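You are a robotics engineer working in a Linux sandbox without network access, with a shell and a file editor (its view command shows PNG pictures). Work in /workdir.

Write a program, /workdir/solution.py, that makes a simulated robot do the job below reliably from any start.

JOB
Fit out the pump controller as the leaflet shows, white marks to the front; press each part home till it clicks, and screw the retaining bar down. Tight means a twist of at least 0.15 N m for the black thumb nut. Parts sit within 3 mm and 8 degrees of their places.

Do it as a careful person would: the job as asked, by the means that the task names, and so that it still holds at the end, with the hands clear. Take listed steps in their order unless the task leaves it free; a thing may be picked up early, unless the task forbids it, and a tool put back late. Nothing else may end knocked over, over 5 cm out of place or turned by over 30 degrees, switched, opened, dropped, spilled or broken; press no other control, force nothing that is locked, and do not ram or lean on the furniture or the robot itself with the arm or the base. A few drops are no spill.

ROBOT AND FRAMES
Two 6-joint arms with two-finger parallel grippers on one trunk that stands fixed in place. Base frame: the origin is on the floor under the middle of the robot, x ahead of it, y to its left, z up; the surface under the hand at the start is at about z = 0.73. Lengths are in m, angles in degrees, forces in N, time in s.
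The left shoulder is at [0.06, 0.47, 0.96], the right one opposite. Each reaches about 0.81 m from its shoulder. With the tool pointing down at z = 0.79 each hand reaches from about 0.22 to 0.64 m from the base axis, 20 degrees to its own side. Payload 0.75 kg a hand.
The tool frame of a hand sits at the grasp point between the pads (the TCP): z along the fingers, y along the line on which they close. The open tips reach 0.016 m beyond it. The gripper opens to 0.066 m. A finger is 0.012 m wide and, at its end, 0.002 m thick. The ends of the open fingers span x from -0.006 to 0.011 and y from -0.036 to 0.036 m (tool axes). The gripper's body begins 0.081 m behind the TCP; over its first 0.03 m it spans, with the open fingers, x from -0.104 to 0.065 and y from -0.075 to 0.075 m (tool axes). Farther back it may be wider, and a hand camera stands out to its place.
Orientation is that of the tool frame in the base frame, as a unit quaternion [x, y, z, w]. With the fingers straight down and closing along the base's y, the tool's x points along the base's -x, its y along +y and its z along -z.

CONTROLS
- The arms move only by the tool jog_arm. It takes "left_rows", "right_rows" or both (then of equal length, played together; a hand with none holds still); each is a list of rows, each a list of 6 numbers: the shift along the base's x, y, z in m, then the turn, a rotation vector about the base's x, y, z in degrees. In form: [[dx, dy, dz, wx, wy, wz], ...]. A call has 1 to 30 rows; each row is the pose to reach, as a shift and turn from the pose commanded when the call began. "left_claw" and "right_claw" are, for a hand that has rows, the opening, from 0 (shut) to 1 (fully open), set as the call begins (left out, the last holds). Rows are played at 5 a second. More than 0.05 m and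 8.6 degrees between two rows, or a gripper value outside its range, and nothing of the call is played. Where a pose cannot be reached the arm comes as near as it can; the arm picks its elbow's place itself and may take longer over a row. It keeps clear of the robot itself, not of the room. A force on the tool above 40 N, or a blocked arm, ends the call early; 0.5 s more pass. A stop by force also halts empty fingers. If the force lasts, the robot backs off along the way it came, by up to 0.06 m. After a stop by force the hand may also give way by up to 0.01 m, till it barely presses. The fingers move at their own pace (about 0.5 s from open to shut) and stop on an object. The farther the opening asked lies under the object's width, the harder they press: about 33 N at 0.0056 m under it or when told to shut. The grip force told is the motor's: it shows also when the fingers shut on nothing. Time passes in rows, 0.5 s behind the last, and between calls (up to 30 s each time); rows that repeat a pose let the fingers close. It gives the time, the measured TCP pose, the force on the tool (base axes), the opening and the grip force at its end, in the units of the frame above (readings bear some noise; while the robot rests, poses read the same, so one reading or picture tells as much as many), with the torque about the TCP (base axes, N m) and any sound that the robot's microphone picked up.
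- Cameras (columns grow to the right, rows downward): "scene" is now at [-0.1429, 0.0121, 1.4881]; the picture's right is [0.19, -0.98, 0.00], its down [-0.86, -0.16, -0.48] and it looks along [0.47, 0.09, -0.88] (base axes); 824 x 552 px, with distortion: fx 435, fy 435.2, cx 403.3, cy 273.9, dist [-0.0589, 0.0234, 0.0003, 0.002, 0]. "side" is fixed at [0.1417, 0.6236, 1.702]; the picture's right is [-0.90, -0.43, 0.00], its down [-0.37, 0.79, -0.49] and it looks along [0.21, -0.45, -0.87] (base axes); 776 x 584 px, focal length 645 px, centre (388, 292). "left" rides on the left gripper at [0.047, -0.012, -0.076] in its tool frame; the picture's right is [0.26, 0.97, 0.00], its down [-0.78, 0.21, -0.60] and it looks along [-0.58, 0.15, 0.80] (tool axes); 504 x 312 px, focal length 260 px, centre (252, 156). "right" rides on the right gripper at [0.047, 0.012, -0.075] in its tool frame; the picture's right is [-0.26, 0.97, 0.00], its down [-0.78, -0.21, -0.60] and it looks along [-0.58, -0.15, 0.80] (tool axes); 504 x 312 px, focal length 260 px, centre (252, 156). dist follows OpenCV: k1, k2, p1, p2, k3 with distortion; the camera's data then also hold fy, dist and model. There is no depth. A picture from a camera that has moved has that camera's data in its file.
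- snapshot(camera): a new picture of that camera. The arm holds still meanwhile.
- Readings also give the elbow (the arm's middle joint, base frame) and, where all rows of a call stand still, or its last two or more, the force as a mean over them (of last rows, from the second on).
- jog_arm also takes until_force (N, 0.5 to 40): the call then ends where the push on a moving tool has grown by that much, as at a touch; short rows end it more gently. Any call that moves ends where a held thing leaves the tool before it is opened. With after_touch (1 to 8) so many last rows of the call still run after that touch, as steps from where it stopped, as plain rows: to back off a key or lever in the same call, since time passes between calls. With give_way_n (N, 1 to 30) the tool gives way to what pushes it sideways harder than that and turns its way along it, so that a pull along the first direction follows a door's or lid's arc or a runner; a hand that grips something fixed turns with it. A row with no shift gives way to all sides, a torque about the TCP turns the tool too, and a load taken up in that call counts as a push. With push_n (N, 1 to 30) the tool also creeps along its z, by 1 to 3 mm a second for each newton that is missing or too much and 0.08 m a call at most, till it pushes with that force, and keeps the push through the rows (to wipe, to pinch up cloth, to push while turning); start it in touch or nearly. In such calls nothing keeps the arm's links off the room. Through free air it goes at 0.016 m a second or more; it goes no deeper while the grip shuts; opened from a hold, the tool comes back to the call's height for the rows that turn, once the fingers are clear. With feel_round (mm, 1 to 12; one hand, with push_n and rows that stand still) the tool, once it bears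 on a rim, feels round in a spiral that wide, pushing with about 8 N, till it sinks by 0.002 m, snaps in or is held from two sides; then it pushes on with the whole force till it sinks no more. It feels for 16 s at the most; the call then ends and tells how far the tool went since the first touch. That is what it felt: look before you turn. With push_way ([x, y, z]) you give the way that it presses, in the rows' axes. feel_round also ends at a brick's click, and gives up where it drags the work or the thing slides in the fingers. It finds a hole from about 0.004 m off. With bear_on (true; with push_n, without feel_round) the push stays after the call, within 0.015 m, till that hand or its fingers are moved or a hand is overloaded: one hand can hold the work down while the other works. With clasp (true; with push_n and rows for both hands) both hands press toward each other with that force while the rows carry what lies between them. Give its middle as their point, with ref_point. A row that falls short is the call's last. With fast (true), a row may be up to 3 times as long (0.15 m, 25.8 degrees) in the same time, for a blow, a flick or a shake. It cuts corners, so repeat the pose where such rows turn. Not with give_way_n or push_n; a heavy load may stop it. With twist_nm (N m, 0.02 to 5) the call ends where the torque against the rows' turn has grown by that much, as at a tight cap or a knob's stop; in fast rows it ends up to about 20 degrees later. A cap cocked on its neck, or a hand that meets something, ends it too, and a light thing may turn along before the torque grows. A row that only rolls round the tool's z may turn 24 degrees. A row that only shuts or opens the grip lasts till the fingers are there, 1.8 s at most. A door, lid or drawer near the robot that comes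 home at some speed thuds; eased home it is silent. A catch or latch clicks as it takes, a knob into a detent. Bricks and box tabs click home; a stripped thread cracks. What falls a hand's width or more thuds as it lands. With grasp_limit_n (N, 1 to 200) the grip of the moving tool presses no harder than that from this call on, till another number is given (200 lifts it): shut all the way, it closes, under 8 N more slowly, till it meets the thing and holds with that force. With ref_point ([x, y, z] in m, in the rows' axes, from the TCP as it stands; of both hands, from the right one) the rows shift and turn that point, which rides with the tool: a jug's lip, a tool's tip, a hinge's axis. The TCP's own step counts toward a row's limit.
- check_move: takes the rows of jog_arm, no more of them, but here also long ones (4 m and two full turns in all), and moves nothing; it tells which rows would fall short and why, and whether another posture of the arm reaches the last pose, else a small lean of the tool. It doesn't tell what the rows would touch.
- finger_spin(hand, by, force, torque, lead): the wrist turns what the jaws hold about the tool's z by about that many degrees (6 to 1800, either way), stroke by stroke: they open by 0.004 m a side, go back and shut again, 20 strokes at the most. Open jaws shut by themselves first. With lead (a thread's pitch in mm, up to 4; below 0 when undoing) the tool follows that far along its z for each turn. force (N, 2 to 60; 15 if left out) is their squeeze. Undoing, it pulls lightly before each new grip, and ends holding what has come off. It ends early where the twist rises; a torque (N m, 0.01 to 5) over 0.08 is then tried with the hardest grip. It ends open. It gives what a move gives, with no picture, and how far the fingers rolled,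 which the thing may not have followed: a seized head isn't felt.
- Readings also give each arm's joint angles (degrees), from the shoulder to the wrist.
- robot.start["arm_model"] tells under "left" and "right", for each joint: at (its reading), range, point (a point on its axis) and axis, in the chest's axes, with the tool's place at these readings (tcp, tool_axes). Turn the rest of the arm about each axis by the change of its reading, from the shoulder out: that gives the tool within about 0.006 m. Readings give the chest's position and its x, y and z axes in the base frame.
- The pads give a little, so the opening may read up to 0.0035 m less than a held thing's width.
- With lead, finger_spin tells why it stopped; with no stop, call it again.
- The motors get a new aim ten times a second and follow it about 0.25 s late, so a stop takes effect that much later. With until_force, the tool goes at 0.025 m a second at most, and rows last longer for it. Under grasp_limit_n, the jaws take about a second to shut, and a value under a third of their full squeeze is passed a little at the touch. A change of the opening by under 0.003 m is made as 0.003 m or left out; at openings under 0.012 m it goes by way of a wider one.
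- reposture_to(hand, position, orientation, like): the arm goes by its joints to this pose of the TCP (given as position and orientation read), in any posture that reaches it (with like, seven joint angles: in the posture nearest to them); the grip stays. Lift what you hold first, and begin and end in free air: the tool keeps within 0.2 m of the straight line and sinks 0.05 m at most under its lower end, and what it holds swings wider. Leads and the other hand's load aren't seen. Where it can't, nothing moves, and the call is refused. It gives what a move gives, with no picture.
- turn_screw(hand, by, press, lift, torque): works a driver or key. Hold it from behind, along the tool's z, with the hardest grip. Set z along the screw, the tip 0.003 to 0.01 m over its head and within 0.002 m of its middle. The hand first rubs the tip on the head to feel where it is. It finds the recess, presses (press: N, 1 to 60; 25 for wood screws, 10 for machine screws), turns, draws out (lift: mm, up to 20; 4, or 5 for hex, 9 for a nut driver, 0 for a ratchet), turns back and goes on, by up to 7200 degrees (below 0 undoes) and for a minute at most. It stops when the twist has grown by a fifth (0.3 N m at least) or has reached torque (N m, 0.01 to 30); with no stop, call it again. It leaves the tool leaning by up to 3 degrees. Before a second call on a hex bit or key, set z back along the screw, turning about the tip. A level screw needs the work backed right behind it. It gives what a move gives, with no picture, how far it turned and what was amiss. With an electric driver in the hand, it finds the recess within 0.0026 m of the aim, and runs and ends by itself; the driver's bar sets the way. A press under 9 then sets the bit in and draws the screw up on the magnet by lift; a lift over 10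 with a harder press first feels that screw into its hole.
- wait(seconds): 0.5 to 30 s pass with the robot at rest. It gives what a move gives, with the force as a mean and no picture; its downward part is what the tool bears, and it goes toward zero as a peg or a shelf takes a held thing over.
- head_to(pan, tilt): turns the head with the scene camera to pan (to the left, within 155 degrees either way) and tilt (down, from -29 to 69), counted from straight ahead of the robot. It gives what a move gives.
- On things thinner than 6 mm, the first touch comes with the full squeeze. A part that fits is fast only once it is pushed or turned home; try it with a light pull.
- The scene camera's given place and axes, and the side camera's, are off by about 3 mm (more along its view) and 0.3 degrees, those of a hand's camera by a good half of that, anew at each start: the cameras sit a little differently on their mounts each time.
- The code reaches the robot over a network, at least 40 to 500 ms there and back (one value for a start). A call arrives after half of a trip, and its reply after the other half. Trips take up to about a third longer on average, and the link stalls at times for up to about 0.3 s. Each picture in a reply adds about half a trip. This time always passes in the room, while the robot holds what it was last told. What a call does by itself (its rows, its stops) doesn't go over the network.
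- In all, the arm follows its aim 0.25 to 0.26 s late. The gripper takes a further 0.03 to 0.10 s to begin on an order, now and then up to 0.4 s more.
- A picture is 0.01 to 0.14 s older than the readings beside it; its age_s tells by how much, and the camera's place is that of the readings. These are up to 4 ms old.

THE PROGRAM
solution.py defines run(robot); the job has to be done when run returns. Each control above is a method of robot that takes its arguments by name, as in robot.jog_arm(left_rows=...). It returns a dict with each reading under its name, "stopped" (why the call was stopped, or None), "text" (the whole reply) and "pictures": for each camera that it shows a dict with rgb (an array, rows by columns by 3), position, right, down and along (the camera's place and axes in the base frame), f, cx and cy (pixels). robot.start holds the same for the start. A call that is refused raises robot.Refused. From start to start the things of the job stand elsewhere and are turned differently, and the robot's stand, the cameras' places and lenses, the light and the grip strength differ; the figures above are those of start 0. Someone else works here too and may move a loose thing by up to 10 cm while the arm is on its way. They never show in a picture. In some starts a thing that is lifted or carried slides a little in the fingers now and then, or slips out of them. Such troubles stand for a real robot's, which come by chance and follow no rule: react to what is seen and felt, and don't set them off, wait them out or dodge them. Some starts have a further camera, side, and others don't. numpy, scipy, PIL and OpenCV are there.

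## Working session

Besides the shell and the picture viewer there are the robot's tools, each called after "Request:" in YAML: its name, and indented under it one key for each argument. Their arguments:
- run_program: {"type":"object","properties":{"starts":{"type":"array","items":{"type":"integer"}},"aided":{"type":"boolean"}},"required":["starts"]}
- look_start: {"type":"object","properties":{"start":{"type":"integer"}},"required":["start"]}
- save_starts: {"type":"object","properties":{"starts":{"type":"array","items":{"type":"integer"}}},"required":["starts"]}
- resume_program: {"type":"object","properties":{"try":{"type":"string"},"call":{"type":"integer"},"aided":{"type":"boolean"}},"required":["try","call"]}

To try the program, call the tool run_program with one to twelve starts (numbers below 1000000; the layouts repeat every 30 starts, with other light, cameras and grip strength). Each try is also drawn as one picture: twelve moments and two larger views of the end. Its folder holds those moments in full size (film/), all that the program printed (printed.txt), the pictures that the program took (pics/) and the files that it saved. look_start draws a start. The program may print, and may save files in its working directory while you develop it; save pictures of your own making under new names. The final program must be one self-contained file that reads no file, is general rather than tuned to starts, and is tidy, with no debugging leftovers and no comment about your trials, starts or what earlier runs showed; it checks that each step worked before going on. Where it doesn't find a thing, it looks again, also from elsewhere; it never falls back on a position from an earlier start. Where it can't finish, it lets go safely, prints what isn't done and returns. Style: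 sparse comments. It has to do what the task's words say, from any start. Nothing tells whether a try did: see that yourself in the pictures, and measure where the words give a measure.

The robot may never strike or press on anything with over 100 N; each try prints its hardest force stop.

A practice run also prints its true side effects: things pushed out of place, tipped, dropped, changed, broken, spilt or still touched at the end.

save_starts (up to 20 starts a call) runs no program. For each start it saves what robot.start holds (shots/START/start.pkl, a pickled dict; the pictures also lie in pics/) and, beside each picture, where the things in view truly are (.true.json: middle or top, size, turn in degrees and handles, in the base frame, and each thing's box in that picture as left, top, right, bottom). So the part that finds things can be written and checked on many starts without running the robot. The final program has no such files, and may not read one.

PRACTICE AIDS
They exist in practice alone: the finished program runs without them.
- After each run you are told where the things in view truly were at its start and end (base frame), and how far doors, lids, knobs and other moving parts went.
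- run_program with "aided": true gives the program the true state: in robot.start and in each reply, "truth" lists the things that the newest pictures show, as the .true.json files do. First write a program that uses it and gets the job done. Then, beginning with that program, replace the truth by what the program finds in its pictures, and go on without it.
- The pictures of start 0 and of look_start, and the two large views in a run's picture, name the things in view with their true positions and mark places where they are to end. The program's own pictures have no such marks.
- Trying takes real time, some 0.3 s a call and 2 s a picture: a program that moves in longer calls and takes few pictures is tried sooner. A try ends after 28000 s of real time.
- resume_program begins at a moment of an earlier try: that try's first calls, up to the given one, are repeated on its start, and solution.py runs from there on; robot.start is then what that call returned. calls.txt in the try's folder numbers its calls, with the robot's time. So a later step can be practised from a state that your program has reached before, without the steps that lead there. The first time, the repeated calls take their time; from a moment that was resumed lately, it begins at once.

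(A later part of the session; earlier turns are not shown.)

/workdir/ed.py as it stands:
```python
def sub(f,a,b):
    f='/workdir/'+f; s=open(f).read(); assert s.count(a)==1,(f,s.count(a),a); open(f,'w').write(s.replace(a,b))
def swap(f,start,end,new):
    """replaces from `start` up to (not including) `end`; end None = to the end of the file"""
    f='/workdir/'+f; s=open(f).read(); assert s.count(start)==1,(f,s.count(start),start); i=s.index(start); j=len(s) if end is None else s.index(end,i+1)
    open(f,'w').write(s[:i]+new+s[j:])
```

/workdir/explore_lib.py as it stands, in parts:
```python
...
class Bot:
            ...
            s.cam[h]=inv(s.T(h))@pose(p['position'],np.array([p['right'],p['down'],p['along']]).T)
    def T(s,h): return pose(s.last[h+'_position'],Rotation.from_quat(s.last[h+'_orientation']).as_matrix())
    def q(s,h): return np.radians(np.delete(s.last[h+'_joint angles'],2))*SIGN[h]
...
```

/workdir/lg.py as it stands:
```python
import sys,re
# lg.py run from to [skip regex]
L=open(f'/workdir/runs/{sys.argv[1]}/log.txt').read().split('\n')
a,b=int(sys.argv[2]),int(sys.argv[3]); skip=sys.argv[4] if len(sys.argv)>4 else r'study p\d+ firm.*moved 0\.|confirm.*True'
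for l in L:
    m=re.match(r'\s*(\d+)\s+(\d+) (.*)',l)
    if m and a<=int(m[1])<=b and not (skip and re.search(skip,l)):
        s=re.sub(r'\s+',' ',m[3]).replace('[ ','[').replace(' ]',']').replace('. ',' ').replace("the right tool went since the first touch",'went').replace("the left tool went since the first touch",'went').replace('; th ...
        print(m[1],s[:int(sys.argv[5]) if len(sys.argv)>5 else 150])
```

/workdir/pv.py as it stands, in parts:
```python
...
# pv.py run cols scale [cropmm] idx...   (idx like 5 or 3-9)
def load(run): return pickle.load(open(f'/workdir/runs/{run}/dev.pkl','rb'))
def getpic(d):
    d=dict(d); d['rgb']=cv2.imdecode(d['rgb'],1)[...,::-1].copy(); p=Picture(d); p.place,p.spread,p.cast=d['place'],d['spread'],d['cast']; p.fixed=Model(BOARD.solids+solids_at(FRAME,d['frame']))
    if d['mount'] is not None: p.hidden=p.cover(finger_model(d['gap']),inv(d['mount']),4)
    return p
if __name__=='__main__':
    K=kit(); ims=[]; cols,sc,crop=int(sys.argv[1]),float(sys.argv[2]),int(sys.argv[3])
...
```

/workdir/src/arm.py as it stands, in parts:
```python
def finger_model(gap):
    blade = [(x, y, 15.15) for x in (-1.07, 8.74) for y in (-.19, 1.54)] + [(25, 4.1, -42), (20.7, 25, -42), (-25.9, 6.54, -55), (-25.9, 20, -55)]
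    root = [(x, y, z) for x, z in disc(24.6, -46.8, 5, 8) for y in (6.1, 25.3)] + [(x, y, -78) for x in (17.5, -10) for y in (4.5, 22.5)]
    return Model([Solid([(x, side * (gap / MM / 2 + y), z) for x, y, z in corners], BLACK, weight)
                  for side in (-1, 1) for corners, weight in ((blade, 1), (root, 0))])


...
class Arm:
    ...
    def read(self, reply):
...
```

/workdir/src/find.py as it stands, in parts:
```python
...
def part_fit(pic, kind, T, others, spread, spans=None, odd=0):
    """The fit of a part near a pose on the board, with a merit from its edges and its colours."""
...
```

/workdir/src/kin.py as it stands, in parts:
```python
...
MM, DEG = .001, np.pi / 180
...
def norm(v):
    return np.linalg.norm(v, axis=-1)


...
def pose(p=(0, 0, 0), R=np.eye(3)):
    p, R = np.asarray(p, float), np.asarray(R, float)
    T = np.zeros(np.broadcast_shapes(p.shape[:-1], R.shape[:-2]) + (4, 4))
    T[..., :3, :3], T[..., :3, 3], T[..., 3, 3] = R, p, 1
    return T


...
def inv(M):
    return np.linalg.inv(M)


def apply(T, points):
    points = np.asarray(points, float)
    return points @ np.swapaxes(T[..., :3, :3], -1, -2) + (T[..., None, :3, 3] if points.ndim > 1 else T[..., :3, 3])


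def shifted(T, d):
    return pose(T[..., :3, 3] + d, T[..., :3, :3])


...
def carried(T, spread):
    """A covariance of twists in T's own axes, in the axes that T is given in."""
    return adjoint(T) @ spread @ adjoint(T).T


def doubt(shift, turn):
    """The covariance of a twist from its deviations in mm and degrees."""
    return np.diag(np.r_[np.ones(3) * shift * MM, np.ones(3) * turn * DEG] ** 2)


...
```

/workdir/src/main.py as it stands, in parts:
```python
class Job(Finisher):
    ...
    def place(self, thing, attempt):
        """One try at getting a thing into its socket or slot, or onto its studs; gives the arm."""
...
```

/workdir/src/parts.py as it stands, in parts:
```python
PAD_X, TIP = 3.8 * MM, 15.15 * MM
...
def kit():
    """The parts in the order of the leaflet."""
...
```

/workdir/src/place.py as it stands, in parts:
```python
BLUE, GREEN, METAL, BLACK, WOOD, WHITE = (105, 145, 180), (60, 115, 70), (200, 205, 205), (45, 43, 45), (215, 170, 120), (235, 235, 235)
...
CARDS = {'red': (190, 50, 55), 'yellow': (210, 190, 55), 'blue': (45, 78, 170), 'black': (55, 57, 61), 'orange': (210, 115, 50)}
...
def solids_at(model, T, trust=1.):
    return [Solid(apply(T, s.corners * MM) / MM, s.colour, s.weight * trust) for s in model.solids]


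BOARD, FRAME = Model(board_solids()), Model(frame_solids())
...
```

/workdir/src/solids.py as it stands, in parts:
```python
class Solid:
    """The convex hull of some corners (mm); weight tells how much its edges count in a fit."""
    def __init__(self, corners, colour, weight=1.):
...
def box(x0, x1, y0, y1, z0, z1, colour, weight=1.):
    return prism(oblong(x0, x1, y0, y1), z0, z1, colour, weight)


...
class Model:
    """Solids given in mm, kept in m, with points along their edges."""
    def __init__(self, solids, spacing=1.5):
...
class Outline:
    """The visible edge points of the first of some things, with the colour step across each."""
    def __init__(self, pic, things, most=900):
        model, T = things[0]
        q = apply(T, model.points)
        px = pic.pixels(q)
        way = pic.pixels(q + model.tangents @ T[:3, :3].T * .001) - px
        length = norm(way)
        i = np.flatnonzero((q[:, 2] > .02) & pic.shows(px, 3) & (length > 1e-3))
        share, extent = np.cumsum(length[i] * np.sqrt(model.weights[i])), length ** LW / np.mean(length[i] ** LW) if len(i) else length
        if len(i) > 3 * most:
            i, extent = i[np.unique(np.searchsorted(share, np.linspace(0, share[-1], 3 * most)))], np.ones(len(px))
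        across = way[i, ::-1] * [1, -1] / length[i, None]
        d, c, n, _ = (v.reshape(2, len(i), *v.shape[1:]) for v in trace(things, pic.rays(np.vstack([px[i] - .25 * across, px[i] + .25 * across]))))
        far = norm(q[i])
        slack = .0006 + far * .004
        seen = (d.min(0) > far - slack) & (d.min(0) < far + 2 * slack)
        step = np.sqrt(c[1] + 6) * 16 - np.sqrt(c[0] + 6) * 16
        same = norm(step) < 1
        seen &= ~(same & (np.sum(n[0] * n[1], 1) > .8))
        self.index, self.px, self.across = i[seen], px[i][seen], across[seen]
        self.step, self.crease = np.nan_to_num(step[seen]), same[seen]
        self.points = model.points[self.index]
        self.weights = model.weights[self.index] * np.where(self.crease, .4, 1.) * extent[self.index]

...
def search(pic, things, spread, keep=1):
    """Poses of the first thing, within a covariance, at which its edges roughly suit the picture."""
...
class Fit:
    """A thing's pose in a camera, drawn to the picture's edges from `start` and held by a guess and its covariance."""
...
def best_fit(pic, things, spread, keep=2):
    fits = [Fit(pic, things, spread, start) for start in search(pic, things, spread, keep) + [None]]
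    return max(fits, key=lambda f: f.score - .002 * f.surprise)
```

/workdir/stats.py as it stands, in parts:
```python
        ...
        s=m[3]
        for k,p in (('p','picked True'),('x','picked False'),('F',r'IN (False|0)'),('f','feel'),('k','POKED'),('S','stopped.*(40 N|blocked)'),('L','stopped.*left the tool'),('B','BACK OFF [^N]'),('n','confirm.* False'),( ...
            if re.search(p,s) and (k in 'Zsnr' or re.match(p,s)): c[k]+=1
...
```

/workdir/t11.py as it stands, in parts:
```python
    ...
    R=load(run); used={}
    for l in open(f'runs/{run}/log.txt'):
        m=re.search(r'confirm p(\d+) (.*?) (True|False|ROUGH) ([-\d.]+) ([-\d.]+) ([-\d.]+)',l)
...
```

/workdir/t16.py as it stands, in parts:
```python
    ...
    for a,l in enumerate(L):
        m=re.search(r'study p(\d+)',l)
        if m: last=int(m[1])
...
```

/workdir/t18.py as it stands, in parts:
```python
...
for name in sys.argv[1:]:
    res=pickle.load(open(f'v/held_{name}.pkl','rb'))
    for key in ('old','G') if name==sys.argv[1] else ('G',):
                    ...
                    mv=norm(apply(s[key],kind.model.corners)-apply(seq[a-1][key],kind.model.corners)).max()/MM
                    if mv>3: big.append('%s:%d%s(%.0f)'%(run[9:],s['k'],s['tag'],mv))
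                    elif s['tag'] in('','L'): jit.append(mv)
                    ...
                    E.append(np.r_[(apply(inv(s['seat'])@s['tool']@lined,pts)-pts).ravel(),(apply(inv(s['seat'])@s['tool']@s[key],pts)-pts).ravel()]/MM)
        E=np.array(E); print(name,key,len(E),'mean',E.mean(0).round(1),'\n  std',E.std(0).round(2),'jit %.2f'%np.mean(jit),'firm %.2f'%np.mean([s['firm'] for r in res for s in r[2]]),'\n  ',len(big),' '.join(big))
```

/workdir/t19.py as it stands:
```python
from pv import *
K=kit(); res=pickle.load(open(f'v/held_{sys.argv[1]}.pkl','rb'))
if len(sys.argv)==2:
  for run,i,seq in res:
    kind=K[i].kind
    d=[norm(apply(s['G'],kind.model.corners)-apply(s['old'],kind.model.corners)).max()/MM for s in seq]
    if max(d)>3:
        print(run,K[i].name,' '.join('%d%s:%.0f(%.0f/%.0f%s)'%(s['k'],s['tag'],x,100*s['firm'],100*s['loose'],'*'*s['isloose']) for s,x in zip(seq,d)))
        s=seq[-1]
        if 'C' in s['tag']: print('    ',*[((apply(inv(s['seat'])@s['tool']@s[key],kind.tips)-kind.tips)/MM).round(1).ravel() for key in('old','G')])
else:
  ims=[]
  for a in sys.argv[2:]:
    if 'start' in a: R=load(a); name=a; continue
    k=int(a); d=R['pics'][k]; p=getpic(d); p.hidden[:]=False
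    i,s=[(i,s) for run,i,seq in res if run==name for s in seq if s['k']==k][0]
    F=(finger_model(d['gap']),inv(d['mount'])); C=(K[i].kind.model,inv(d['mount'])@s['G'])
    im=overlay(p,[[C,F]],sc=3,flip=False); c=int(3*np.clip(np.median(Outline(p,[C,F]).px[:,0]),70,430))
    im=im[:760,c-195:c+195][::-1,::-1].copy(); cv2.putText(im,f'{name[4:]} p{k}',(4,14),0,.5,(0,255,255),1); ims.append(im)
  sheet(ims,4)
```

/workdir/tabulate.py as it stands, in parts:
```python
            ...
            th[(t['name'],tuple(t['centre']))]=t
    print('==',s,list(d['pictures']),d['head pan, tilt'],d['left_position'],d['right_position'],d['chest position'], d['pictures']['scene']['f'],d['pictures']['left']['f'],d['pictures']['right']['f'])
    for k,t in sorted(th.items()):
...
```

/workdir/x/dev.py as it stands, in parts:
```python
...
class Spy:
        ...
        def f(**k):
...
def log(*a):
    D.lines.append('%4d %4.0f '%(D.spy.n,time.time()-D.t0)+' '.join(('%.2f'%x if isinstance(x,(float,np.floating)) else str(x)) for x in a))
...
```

View /workdir/v/a.png

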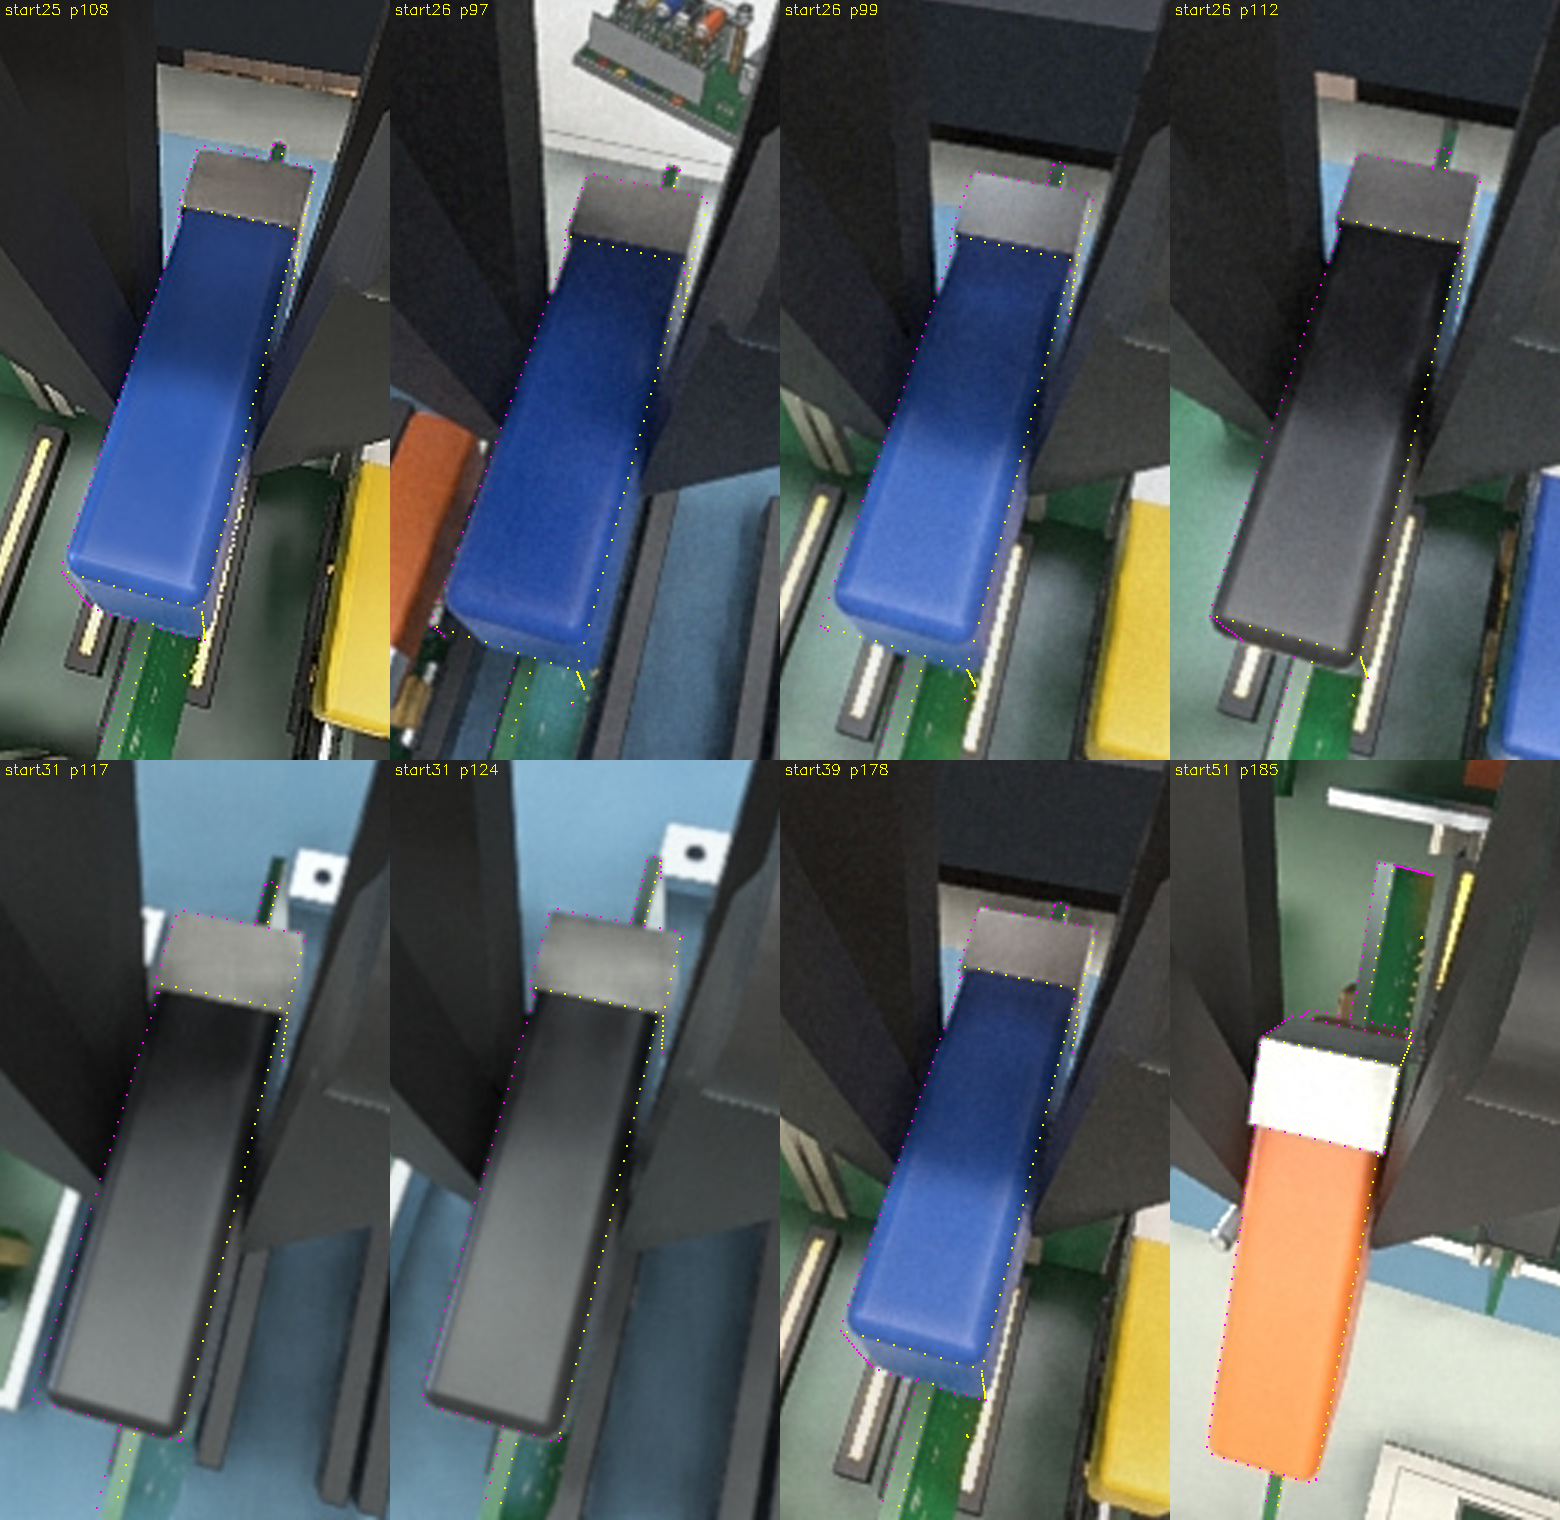

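```bash
cd /workdir && cat > t17.py <<'EOF'
from pv import *
import devlib,glob,re,os,copy
GL=Outline.__init__.__globals__
def rbox(x0,x1,y0,y1,z0,z1,r,colour,w=1):
    P=[]
    for x,sx in((x0,1),(x1,-1)):
        for y,sy in((y0,1),(y1,-1)):
            for z,sz in((z0,1),(z1,-1)):
                P+=[(x,y+sy*r,z+sz*r),(x+sx*r,y,z+sz*r),(x+sx*r,y+sy*r,z)]
    return Solid(P,colour,w)
def card_model(colour,o):
    h=o.get('h',(-30,21.8,6.8,84.5,105.8)); m=o.get('m',(-30.4,-20.8,7.4,92.2,106.8))
    S=[box(-50,50,-.9,.9,8,88,(35,80,50),weight=o.get('bw',1)),box(-36,20,-.9,.9,0,8,(150,120,40),weight=.5),
       rbox(h[0],h[1],-h[2],h[2],h[3],h[4],o['r'],colour,o.get('hw',1)) if o.get('r') else box(h[0],h[1],-h[2],h[2],h[3],h[4],colour,weight=o.get('hw',1)),box(m[0],m[1],-m[2],m[2],m[3],m[4],WHITE,weight=o.get('mw',1))]
    if o.get('cw'): S+=[box(x-.5,x+.5,-.9,.9,87,88,(35,80,50),weight=o['cw']) for x in(-49.5,49.5)]
    return Model(S)
def carries(run):
    L=open(f'runs/{run}/log.txt').read().split('\n'); C=[]; 
    for a,l in enumerate(L):
        m=re.search(r'study p(\d+)',l)
        if m:
            if 'picked True' in L[a+1] or 'DEEPER' in L[a+1] or not C: C.append([])
            C[-1].append([int(m[1]),'D' if 'DEEPER' in L[a+1] else ''])
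        elif C and ' lined ' in l: C[-1][-1][1]+='L'
        elif C and ' IN 1 ' in l: C[-1][-1][1]+='C'
        elif C and re.search(' IN (0|False)',l): C[-1][-1][1]+='F'
        elif C and ' IN True' in l: C[-1][-1][1]+='T'
    return C
def scene(K,d,i):
    fixed=Model(BOARD.solids+solids_at(FRAME,d['frame'])+[s for t,dn in zip(K,d['done']) if dn for s in solids_at(t.kind.model,d['frame']@t.seat,.5)])
    return fixed,[(fixed,pose())]+[(K[j].kind.model,S) for j,S in enumerate(d['poses']) if S is not None and j!=i and not d['done'][j]]
def pick_grasp(R,k,i):
    d=R['pics'][k]; hand=d['cam']; calls=R['calls']; n=d['n']-R['n0']
    def tool(r): return pose(r[hand+'_position'],Rotation.from_quat(r[hand+'_orientation']).as_matrix())
    c=[c for c in calls[:n] if c[1].get(hand+'_claw')==0][-1]; last=[c for c in calls[:n] if hand+'_position' in c[2]][-1]
    T=d['place']@inv(d['mount'])@inv(tool(last[2]))@tool(c[2])
    P=[S for e in R['pics'][:k] for j,S in e['show'] if j==i and 'conf' in e['tag']][-1]
    G=inv(T)@P; c=np.array([-4,0,96])*MM if i in range(5,10) else np.zeros(3)
    y=G[:3,np.abs(G[1,:3]).argmax()]; R_=Rotation.from_rotvec(np.cross(y,Y*np.sign(y[1]))).as_matrix()
    return pose(apply(G,c)*[1,0,1],R_@G[:3,:3])@pose(-c)
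def held(pic,kind,before,anchor,mount,gap,others,o):
    tool=pic.place@inv(mount)
    if o.get('unmask',1): pic.hidden=np.zeros_like(pic.hidden); others=others+[(finger_model(gap+MM),tool)]
    def fit_near(grasp,shift,turn,*options):
        spread=carried(inv(grasp)@pose([PAD_X,0,.01]),doubt(shift,turn))
        return part_fit(pic,kind,tool@grasp,others,spread,*options)
    firm=fit_near(anchor if o.get('anchor') else before,*o.get('firm',([.6,.4,.6],[.7,.8,.7])),(5,3,2))
    slides=np.outer([0,.008,.016][:3 if kind.racked and firm.score<.45 else 1],-tool[2,:3])
    loose=max((fit_near(g,*o.get('loose',([4,.5,4],[2,9,2]))) for g in shifted(before,slides)),key=lambda f:f.score)
    return (firm if firm.score-.003*firm.surprise>loose.score-o.get('gain',.05) else loose),firm,loose
def job(a):
    run,o=a; GL['LW']=o.get('lw',1); GL['CW']=o.get('crease',.4); K=kit()
    for t in K[5:10]: t.kind.model=card_model(CARDS[t.name.split()[0]],o)
    R=load(run); out=[]
    for c in carries(run):
        i=R['pics'][c[0][0]]['show'][-1][0]; kind=K[i].kind
        if i not in range(5,10) or 'D' in c[0][1]: continue
        A=G=pick_grasp(R,c[0][0],i); seq=[]
        for k,tag in c:
            d=R['pics'][k]; p=getpic(d); p.fixed,others=scene(K,d,i)
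            fit,firm,loose=held(p,kind,G,A,d['mount'],d['gap'],others,o) if not o.get('blind') else [type('F',(),dict(pose=inv(d['mount'])@G,score=0,colour=0))]*3
            G=d['mount']@fit.pose
            seq.append(dict(k=k,tag=tag,G=G,A=A,firm=firm.score,loose=loose.score,isloose=fit is loose,colour=fit.colour,tool=d['place']@inv(d['mount']),seat=d['frame']@K[i].seat,old=d['mount']@inv(d['place'])@d['show'][-1][1]))
            if fit is loose: A=G
        out.append((run,i,seq))
    return out
def report(name,res,key='G'):
    K=kit(); E=[];big=[]
    for run,i,seq in res:
        kind=K[i].kind; lined=None
        for a,s in enumerate(seq):
            mv=norm(apply(s[key],kind.model.corners)-apply(seq[a-1][key] if a else s['A'],kind.model.corners)).max()/MM
            if mv>4: big.append('%s:%d%s(%.0f)'%(run[9:],s['k'],s['tag'],mv))
            if 'L' in s['tag']: lined=s[key]
            if 'C' in s['tag'] and lined is not None: E.append((apply(inv(s['seat'])@s['tool']@lined,kind.tips)-kind.tips).ravel()/MM)
    E=np.array(E); print(name,len(E),'mean',E.mean(0).round(1),'std',E.std(0).round(2),'mad',(1.48*np.median(abs(E-np.median(E,0)),0)).round(2),'firm %.2f'%np.mean([s['firm'] for r in res for s in r[2]]),'\n  ',len(big),' '.join(big)[:400],flush=True)
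if __name__=='__main__':
    import multiprocessing as mp
    runs=[r[5:] for r in sorted(glob.glob(sys.argv[1])) if os.path.exists(r+'/dev.pkl')]
    for name,o in zip(sys.argv[2::2],sys.argv[3::2]):
        with mp.Pool(2) as P: res=sum(P.map(job,[(r,eval('dict(%s)'%o)) for r in runs],1),[])
        pickle.dump(res,open(f'v/held_{name}.pkl','wb')); report(name+' '+o,res)
EOF
sed -i 's/np.where(self.crease, .4, 1.)/np.where(self.crease, CW, 1.)/; s/^LW = 1/LW, CW = 1, .4/' src/solids.py
export OMP_NUM_THREADS=1 OPENBLAS_NUM_THREADS=1; time python t17.py 'runs/037_*' z blind=1 a anchor=1 b anchor=1,cw=8 c anchor=1,cw=8,crease=.1 d anchor=1,cw=8,crease=.1,hw=.4 e cw=8,crease=.1,hw=.4
```

```text
z blind=1 53 mean [-1.3  0.6 -0.  -1.3  0.7 -0.8] std [3.02 1.19 1.64 2.99 1.11 1.73] mad [2.5  0.88 1.07 2.49 0.89 0.81] firm 0.00 
   0 
a anchor=1 53 mean [-0.5  0.7 -0.5 -0.5  0.4 -0.9] std [1.4  0.72 1.02 1.42 0.9  1.06] mad [0.53 0.62 0.58 0.53 0.75 0.84] firm 0.62 
   36 24:99(7) 26:106(7) 26:113(8) 26:120(7) 26:121(9) 31:126(5) 33:96(5) 33:118(8) 33:127(12) 33:129F(23) 37:86(4) 37:107(10) 37:108(12) 37:112F(10) 37:122(5) 39:158(6) 39:176(7) 39:178(7) 39:185(6) 39:186(6) 39:193F(7) 39:196(5) 39:202(5) 39:218(9) 39:219(5) 44:94(4) 44:103(4) 44:111(8) 44:117(7) 44:126(5) 44:134(4) 51:126(6) 51:130(6) 51:141(6) 51:173(6) 51:200(4)
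b anchor=1,cw=8 53 mean [-0.5  0.7 -0.4 -0.5  0.4 -0.8] std [1.44 0.75 1.09 1.48 0.89 1.01] mad [0.66 0.71 0.69 0.66 0.92 0.71] firm 0.62 
   44 23:97(4) 24:90(5) 24:99(7) 24:118(4) 25:116(4) 26:97(4) 26:106(8) 26:111F(8) 31:117(6) 31:121(7) 33:107(5) 33:112(15) 33:115(5) 33:117F(8) 33:124F(8) 33:129F(9) 33:193(5) 37:86(5) 37:107(5) 37:112F(6) 37:122(6) 39:158(6) 39:176(4) 39:185(7) 39:186(4) 39:187(7) 39:188(5) 39:193F(7) 39:195(6) 39:218(6) 39:219(6) 44:94(4) 44:103(5) 44:111(7) 44:126(6) 44:134(6) 51:126(9) 51:128(23) 51:130(22) 51:139(
c anchor=1,cw=8,crease=.1 53 mean [-0.5  0.7 -0.5 -0.5  0.3 -0.9] std [1.63 0.94 1.17 1.66 1.21 1.09] mad [0.75 0.73 0.73 0.75 1.11 0.73] firm 0.62 
   45 22:90(4) 22:93(5) 22:94C(5) 22:98(4) 24:90(5) 24:99(7) 24:118(4) 25:116(4) 26:97(10) 26:99(9) 26:102C(5) 26:106(11) 26:111F(8) 26:112(7) 26:114L(4) 26:120(8) 31:118(4) 33:107(6) 33:112(14) 33:117F(8) 33:124F(7) 33:129F(7) 33:193(5) 37:86(5) 37:107(5) 37:112F(6) 37:114(5) 37:122(6) 39:158(6) 39:194(8) 39:195(8) 39:202(5) 39:218(6) 39:219(6) 44:94(4) 44:103(5) 44:111(7) 44:118C(5) 44:126(7) 44:134(6
d anchor=1,cw=8,crease=.1,hw=.4 53 mean [ 0.2  0.9 -0.7  0.2  0.5 -0.5] std [3.96 1.6  2.99 3.55 1.83 1.83] mad [1.09 0.89 0.72 1.09 1.16 0.61] firm 0.61 
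   43 22:90(4) 22:93(5) 22:94C(5) 23:88(8) 23:91(8) 24:90(5) 24:99(8) 24:100(6) 24:118(4) 25:116(4) 26:97(11) 26:106(4) 26:107(25) 26:108(10) 26:112(7) 26:120(8) 31:117(6) 33:107(7) 33:112(13) 33:117F(8) 33:124F(7) 33:129F(8) 33:193(5) 37:86(5) 37:107(5) 37:108(4) 37:112F(8) 37:122(6) 39:158(6) 39:193F(7) 39:202(5) 39:218(5) 44:94(4) 44:103(5) 44:111(7) 44:126(6) 44:134(5) 51:126(4) 51:130(29) 51:141(9)
e cw=8,crease=.1,hw=.4 53 mean [-0.   1.1 -0.4 -0.1  0.7 -0.4] std [2.21 1.31 1.34 2.2  1.51 2.16] mad [0.81 0.88 0.71 0.83 1.16 0.73] firm 0.61 
   57 22:90(4) 23:88(8) 23:91(7) 24:85(6) 24:90(5) 24:92(9) 24:94(10) 24:99(7) 24:118(4) 25:116(4) 26:97(11) 26:101(24) 26:102C(24) 26:106(21) 26:107(29) 26:108(8) 26:109(11) 26:111F(4) 26:112(11) 26:114L(8) 26:120(8) 31:117(6) 33:112(15) 33:117F(6) 33:124F(8) 33:129F(8) 33:134(4) 33:193(5) 37:86(5) 37:107(6) 37:108(6) 37:116L(4) 37:122(6) 39:158(6) 39:181C(12) 39:187(12) 39:188(21) 39:193F(23) 39:194(1
real	7m51.272s
user	13m13.381s
sys	0m16.053s
```

```bash
cd /workdir && cat > t20.py <<'EOF'
from t17 import *
res=pickle.load(open('v/held_a.pkl','rb')); K=kit(); data=[]; cur=None
for run,i,seq in res:
    if run!=cur: R=load(run); cur=run
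    s=[s for s in seq if 'L' in s['tag']]
    if not s or 'C' not in seq[-1]['tag']: continue
    s=s[-1]; d=R['pics'][s['k']]; p=getpic(d); p.hidden[:]=False
    data.append((p,i,inv(d['mount'])@s['old'],[(finger_model(d['gap']+MM),inv(d['mount']))]))
def score(o):
    M={i:card_model(CARDS[K[i].name.split()[0]],o) for i in range(5,10)}; S=[]
    for p,i,T,others in data:
        spread=carried(pose([0,0,.096]),doubt([1,.5,1],[1,1,1]))
        f=Fit(p,[(M[i],T)]+others,spread,spans=(3,2)); S.append(f.score-.003*f.surprise)
    return np.mean(S)
def opts(v): return dict(h=v[:5],m=v[5:10],r=v[10])
v=np.array([-30,21.8,6.8,84.5,105.8,-30.4,-20.8,7.4,92.2,106.8,0]); best=score(opts(v)); print(best,flush=True)
for r in (.6,1.): 
    u=v.copy(); u[10]=r; u[[1,2,4]]+=.25; print(r,score(opts(u)),flush=True)
for step in (.6,.3,.15):
    for k in range(10):
        for sg in (1,-1):
            ok=False
            while True:
                u=v.copy(); u[k]+=sg*step*(3 if k in(3,8) else 1); s=score(opts(u))
                if s>best+1e-4: best,v,ok=s,u,True
                else: break
            if ok: break
    print(best,v.round(2),flush=True)
EOF
export OMP_NUM_THREADS=1 OPENBLAS_NUM_THREADS=1; time python t20.py
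```

```text
0.7076270859149871
0.6 0.670286159093717
1.0 0.6371310219052276
0.7076270859149871 [-30.   21.8   6.8  84.5 105.8 -30.4 -20.8   7.4  92.2 106.8   0. ]
0.7108488918427077 [-29.7  22.1   6.8  84.5 105.8 -30.4 -20.8   7.4  92.2 106.8   0. ]
0.711048680362003 [-29.7   22.1    6.8   84.5  105.65 -30.4  -20.8    7.4   92.2  106.8    0.  ]
real	0m29.736s
user	0m29.029s
sys	0m0.523s
```

```bash
cd /workdir && cat > t.py <<'EOF'
from ed import *
sub('t17.py','''    return Model(S)
''','''    M=Model(S); M.weights=M.weights*(1+(o.get('xw',1)-1)*np.abs(M.tangents[:,1])); return M
''')
sub('t17.py',"GL['CW']=o.get('crease',.4);","GL['CW']=o.get('crease',.4); best_fit.__defaults__=(o.get('keep',2),);")
sub('t17.py','''            if 'C' in s['tag'] and lined is not None: E.append((apply(inv(s['seat'])@s['tool']@lined,kind.tips)-kind.tips).ravel()/MM)
''','''            if 'C' in s['tag'] and lined is not None:
                E.append((apply(inv(s['seat'])@s['tool']@lined,kind.tips)-kind.tips).ravel()/MM)
                if abs(E[-1]-[0,.6,-.7]*2).max()>2.2: bad.append('%s:%d'%(run[2:3]+run[8:],s['k'])+str(E[-1][:3].round().astype(int)))
''')
sub('t17.py',"E=[];big=[]","E=[];big=[];bad=[]")
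sub('t17.py',"len(big),' '.join(big)[:400]","len(big),'bad',len(bad),' '.join(bad)[:400]")
EOF
python t.py; export OMP_NUM_THREADS=1 OPENBLAS_NUM_THREADS=1; time python t17.py 'runs/037_*' o unmask=0,lw=0 a anchor=1,xw=3,keep=5 b xw=3,keep=5 c xw=3,keep=5,cw=3 d xw=3,keep=5,lw=.5 e xw=3,keep=5,gain=.02
```

```text
o unmask=0,lw=0 53 mean [-0.2  0.7 -0.9 -0.2  0.6 -0.9] std [0.97 0.67 0.68 0.98 0.73 0.7 ] mad [0.59 0.72 0.54 0.57 0.72 0.66] firm 0.58 
   65 bad 2 7t39:223[-4  3  2] 7t51:207[ 3  0 -3]
a anchor=1,xw=3,keep=5 53 mean [-0.4  0.7 -0.5 -0.4  0.5 -0.9] std [1.36 0.82 1.11 1.39 1.1  1.05] mad [0.52 0.82 0.61 0.53 0.78 0.86] firm 0.61 
   48 bad 8 7t24:105[-4 -1  3] 7t25:112[-3  1  3] 7t26:102[-4  1  2] 7t26:116[-1  3  0] 7t37:118[ 1  0 -1] 7t39:223[0 3 1] 7t44:118[-4 -1  2] 7t51:207[ 4 -1 -3]
b xw=3,keep=5 53 mean [-0.4  0.8 -0.5 -0.4  0.5 -0.9] std [1.51 0.77 1.19 1.55 0.84 1.12] mad [0.57 0.85 0.69 0.57 0.78 0.82] firm 0.61 
   40 bad 7 7t24:105[-4  0  3] 7t25:112[-4  1  3] 7t26:102[-4  1  2] 7t39:181[-6  2  3] 7t39:223[1 3 0] 7t44:118[-4  1  2] 7t51:207[ 4 -1 -3]
c xw=3,keep=5,cw=3 53 mean [-0.4  0.8 -0.5 -0.4  0.5 -0.9] std [1.48 0.79 1.18 1.52 0.84 1.06] mad [0.66 0.88 0.75 0.67 0.78 0.68] firm 0.61 
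   40 bad 7 7t24:105[-4  0  3] 7t25:112[-4  1  3] 7t26:102[-4  1  2] 7t39:181[-5  2  3] 7t39:223[-1  3  1] 7t44:118[-4  0  2] 7t51:207[ 4 -1 -3]
Still running in the background as job /tmp/bash_jobs.1000/cd59fb0c9f8e (pid 2413).
```

```bash
cd /workdir; cat /tmp/bash_jobs.1000/cd59fb0c9f8e/stdout | tail -6; cat /tmp/bash_jobs.1000/cd59fb0c9f8e/rc; pgrep -af t17
```

```text
b xw=3,keep=5 53 mean [-0.4  0.8 -0.5 -0.4  0.5 -0.9] std [1.51 0.77 1.19 1.55 0.84 1.12] mad [0.57 0.85 0.69 0.57 0.78 0.82] firm 0.61 
   40 bad 7 7t24:105[-4  0  3] 7t25:112[-4  1  3] 7t26:102[-4  1  2] 7t39:181[-6  2  3] 7t39:223[1 3 0] 7t44:118[-4  1  2] 7t51:207[ 4 -1 -3]
c xw=3,keep=5,cw=3 53 mean [-0.4  0.8 -0.5 -0.4  0.5 -0.9] std [1.48 0.79 1.18 1.52 0.84 1.06] mad [0.66 0.88 0.75 0.67 0.78 0.68] firm 0.61 
   40 bad 7 7t24:105[-4  0  3] 7t25:112[-4  1  3] 7t26:102[-4  1  2] 7t39:181[-5  2  3] 7t39:223[-1  3  1] 7t44:118[-4  0  2] 7t51:207[ 4 -1 -3]
d xw=3,keep=5,lw=.5 53 mean [-0.4  0.8 -0.5 -0.5  0.5 -0.9] std [1.47 0.78 1.19 1.51 0.84 1.07] mad [0.57 0.78 0.64 0.58 0.93 0.82] firm 0.61 
   42 bad 7 7t24:105[-4  0  3] 7t25:112[-4  1  3] 7t26:102[-4  2  2] 7t39:181[-6  2  3] 7t39:223[0 3 1] 7t44:118[-4  1  2] 7t51:207[ 4 -1 -3]
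```

```bash
cd /workdir && pkill -f t17.py; cat > t.py <<'EOF'
from ed import *
sub('t17.py','''    if o.get('cw'):''','''    if o.get('split'): S+=[box(m[0],m[1],-m[2],m[2],h[4],m[4],WHITE,weight=1)]; S[3]=box(m[0],m[1],-m[2],m[2],m[3],h[4],WHITE)
    if o.get('cw'):''')
sub('t20.py',"def opts(v): return dict(h=v[:5],m=v[5:10],r=v[10])","GL['CW']=0.01\ndef opts(v): return dict(h=v[:5],m=v[5:10],r=v[10],split=1)")
sub('t20.py',"v=np.array([-30,21.8,6.8,84.5,105.8,-30.4,-20.8,7.4,92.2,106.8,0])","v=np.array(eval(sys.argv[1]))")
sub('t20.py',"for k in range(10):","for k in range(10+(v[10]>0)):")
sub('t20.py',"for r in (.6,1.): ","for r in (): ")
EOF
python t.py; export OMP_NUM_THREADS=1 OPENBLAS_NUM_THREADS=1; python t20.py "[-30,21.8,6.8,84.5,105.8,-30.4,-20.8,7.4,92.2,106.8,0]" > v/o1.txt & python t20.py "[-30,22.1,7,84,106,-30.4,-21,7.4,92.2,106.8,1.1]"; wait; cat v/o1.txt; python t19.py b 037_start24 101 037_start25 108 037_start39 178 037_start44 114
```

```text
0.7458019404570869
0.757812458653185 [-30.   22.7   7.   84.  106.6 -30.4 -21.    7.4  92.2 106.8   1.7]
0.7609749822962153 [-30.   22.4   7.   84.  106.6 -30.4 -20.7   7.4  92.2 106.8   1.4]
0.7612256535486276 [-29.85  22.4    7.    84.   106.6  -30.4  -20.7    7.4   92.2  106.8    1.4 ]
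0.7333835452720168
0.7342671500918596 [-30.   22.4   6.8  84.5 105.8 -30.4 -20.8   7.4  92.2 106.8   0. ]
0.7386037466828064 [-29.7  22.4   6.8  84.5 106.1 -30.4 -20.8   7.4  92.2 106.8   0. ]
0.7442032223032308 [-29.7   22.25   6.65  84.5  106.25 -30.4  -20.95   7.4   91.75 106.8    0.  ]
```

View /workdir/v/a.png

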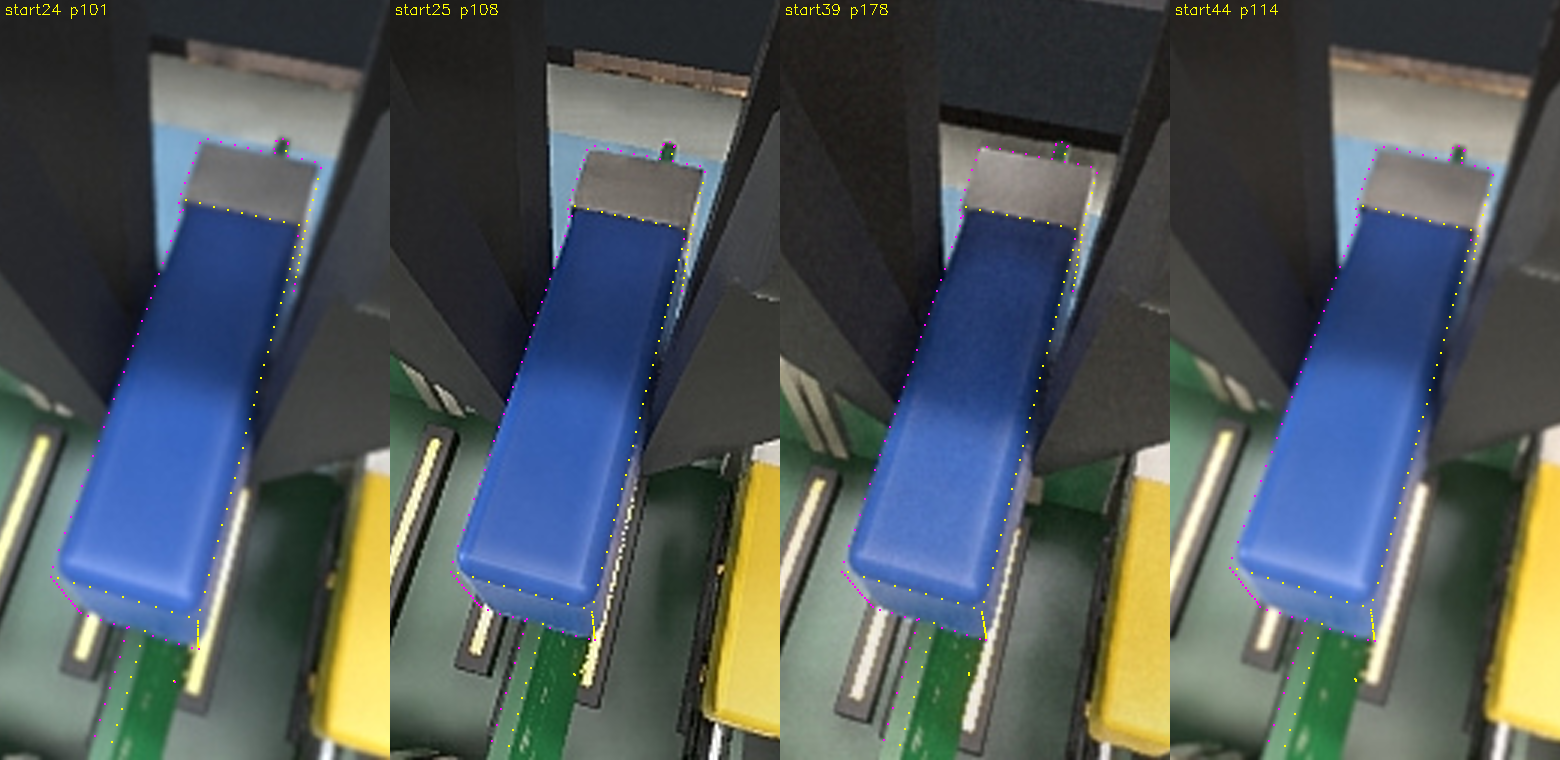

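```bash
cd /workdir && export OMP_NUM_THREADS=1 OPENBLAS_NUM_THREADS=1; M='h=(-30,22.4,7,84,106.5),m=(-30.4,-20.8,7.4,92.2,106.85),r=1.4,split=1,crease=.01'; time python t17.py 'runs/037_*' a "$M" b "$M,anchor=1" c "$M,xw=3,keep=4" d "$M,xw=3,cw=4,keep=4" e "$M,lw=0" | cut -c1-330
```

```text
Still running in the background as job /tmp/bash_jobs.1000/91f2eca92694 (pid 2521).
```

```bash
cd /workdir && cat /tmp/bash_jobs.1000/91f2eca92694/stdout; python lg.py 037_start25 180 330 | head -70
```

```text
181  lined [0.4 -0.1 10.8 -0.1 -0.1 0.2]
183  bear 8 [0.6 0.1 5.5 -0.2 -0 0.1] [-1.1 2.8 8.4] 
184  feel [0.6 0 3.8 -0.5 -0.1 -0.1] [0.1 1.3 6.6] ['went: [-0.0001, 0.0001, -0.0019]']
185  bear 18 [0.8 0 3.6 -0 -0.1 -0.1] [1 -1.8 17.2] 
186  bear 18 [0.8 0 3.5 -0 -0.1 -0.1] [-3.4 3.6 16.7] 
187  bear 26 [0.7 0.3 3.2 0 0 0.1] [-2.5 3.8 23.8] 
188  bear 34 [0.5 0.5 -1.3 0.1 0.2 0.2] [-3.2 3.6 29.4] ['heard: snap']
188  pushed 1 [0.5 0.5 -1.3 0.1 0.2 0.2]
189  bear 0 [0 0.3 -0.7 0.1 0 0.] [2.6 -3.5 2.4] 
190  frame 0.68 1059 0.59 [-0.4 -0.2 0.1] 0.41
190  IN 1 [0.3 0.5 -0.6 0.1 0 0.1]
193 ## point released
194  rise p55 rear relay 0 0.72 [0 0.2 -0.3 -0.2 -0.5 -0.3]
194 ## point done rear relay
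194 plan front relay 1200 10.04 R w28 c0.6 50>40(-3,-406 up) R w28 c0.0 5>5(seat)
202  study p57 firm 0.76 3.60 0.76 moved 1.02 gap 27.0 
202 picked True 27.00 32.90
202 plan front relay 1200 7.37 R w28 c0.0 -1>41(-114,-80 up) L w28 c0.0 5>5(seat)
210 plan front relay 0 1.10 L w28 c0.0 4>5(seat)
219 picked True 27.00 33.40
219 plan front relay 0 0.69 L w28 c0.0 -1>5(seat)
221 ## point over front relay
223  lined [0.2 0.1 11.1 -0.1 0.2 0.]
225  bear 8 [0.5 -0.4 6 -0.2 -0.1 0.1] [-5.9 6.6 6.2] 
226  feel [0.8 -0.6 3.9 -0.3 -0.4 0.] [2.8 -3.1 14.2] ['went: [0.0, -0.0001, -0.0019]']
227  bear 18 [0.9 -0.7 3.8 0.1 -0.1 0.1] [-8.5 10.1 13.5] 
228  bear 18 [0.5 0 0.9 0 -0 0.1] [7.8 -10.5 14.1] 
229  bear 18 [0.9 -0.1 -0.6 0.1 -0 -0.] [1.3 -3.5 19.4] ['heard: snap']
229  pushed 1 [0.9 -0.1 -0.6 0.1 -0 -0.]
230  bear 0 [0.5 -0.3 -0.5 0.2 0.1 -0.1] [-9.7 15.6 -0.9] 
231  frame 0.73 906 0.18 [-0.7 -0.5 0.2] 0.56
231  IN 1 [0.2 0.3 -0.4 0.1 0 -0.1]
234 ## point released
235  frame 0.73 1230 0.98 [-0.3 -0.3 0.1] 0.35
235  rise p65 front relay 0.21 0.72 [0.1 -0.2 0.2 1.5 -0.3 -0.1]
235 ## point done front relay
235 plan supply module 1200 11.33 R w58 c1.0 49>50(-152,-94 up) L w40 c0.0 20>20(seat)
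237 stopped stopped in row 21 (right hand): the arm was blocked
238 BACK OFF the right arm was stopped on its way
239 stopped stopped in row 3 (right hand): the force on the tool passed its limit at 40 N (the readings are from after the stop)
241 plan supply module 1200 13.30 R w58 c1.0 49>50(-142,-86 up) L w40 c0.0 20>20(seat)
242 stopped stopped in row 14 (right hand): the arm was blocked (forearm on something outside)
243 stopped stopped in row 5 (right hand): the arm was blocked (forearm on something outside)
243 BACK OFF the right arm was stopped on its way
245  frame 0.59 1275 0.01 [-0.1 -0.2 0.1] 0.90
247  frame 0 0 0.00 [-0.1 -0.2 0.1] 1.75
247 plan supply module 1200 15.31 R w58 c1.0 49>50(-142,-86 up) L w40 c0.0 20>20(seat)
248 stopped stopped in row 13 (right hand): the arm was blocked
249 stopped stopped in row 3 (right hand): the arm was blocked
249 BACK OFF the right arm was stopped on its way
251  frame 0.59 1278 0.01 [-0.1 -0.2 0.1] 0.91
253  frame 0 0 0.00 [-0.1 -0.2 0.1] 1.75
253 plan supply module 1500 17.14 R w58 c5.0 39>60(-148,-139 up) L w40 c0.0 20>20(seat)
255  frame 0 0 0.00 [-0.1 -0.2 0.1] 1.75
255 picked False 65.70 0.10
255 plan supply module 1200 13.34 R w58 c1.0 9>5(-51,-357 ly) R w58 c1.0 60>30(seat)
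257  frame 0.76 381 0.30 [0.7 -0.5 0.1] 0.95
264  frame 0.77 123 0.05 [0.7 -0.5 0.1] 0.95
264  study p73 LOOSE 0.54 15.39 0.56 moved 3.38 [0.4 -0.2 0 -0.1 0.2 0.3] gap 57.4 
264 picked True 57.40 33.50
264 plan supply module 1200 11.85 R w58 c0.0 -1>7(-32,-368 ly) R w58 c1.0 60>30(seat)
266  frame 0 0 0.00 [0.7 -0.5 0.1] 0.95
273  frame 0.82 102 0.08 [0.7 -0.5 0.1] 0.95
273 plan supply module 0 6.16 R w58 c1.0 60>30(seat)
275  frame 0.57 495 2.34 [0.1 -0.5 0.2] 0.64
280  frame 0 0 0.00 [0.1 -0.5 0.2] 0.64
280  study p77 LOOSE 0.28 1.08 0.68 moved 4.27 [0.1 -2.2 3.3 -1.7 -0.1 0.] gap 57.4 
280 picked True 57.40 32.60
280 plan supply module 0 2.95 R w58 c0.0 -1>31(seat)
283  frame 0.57 1698 1.61 [0.1 -0.5 0.1] 0.56
```

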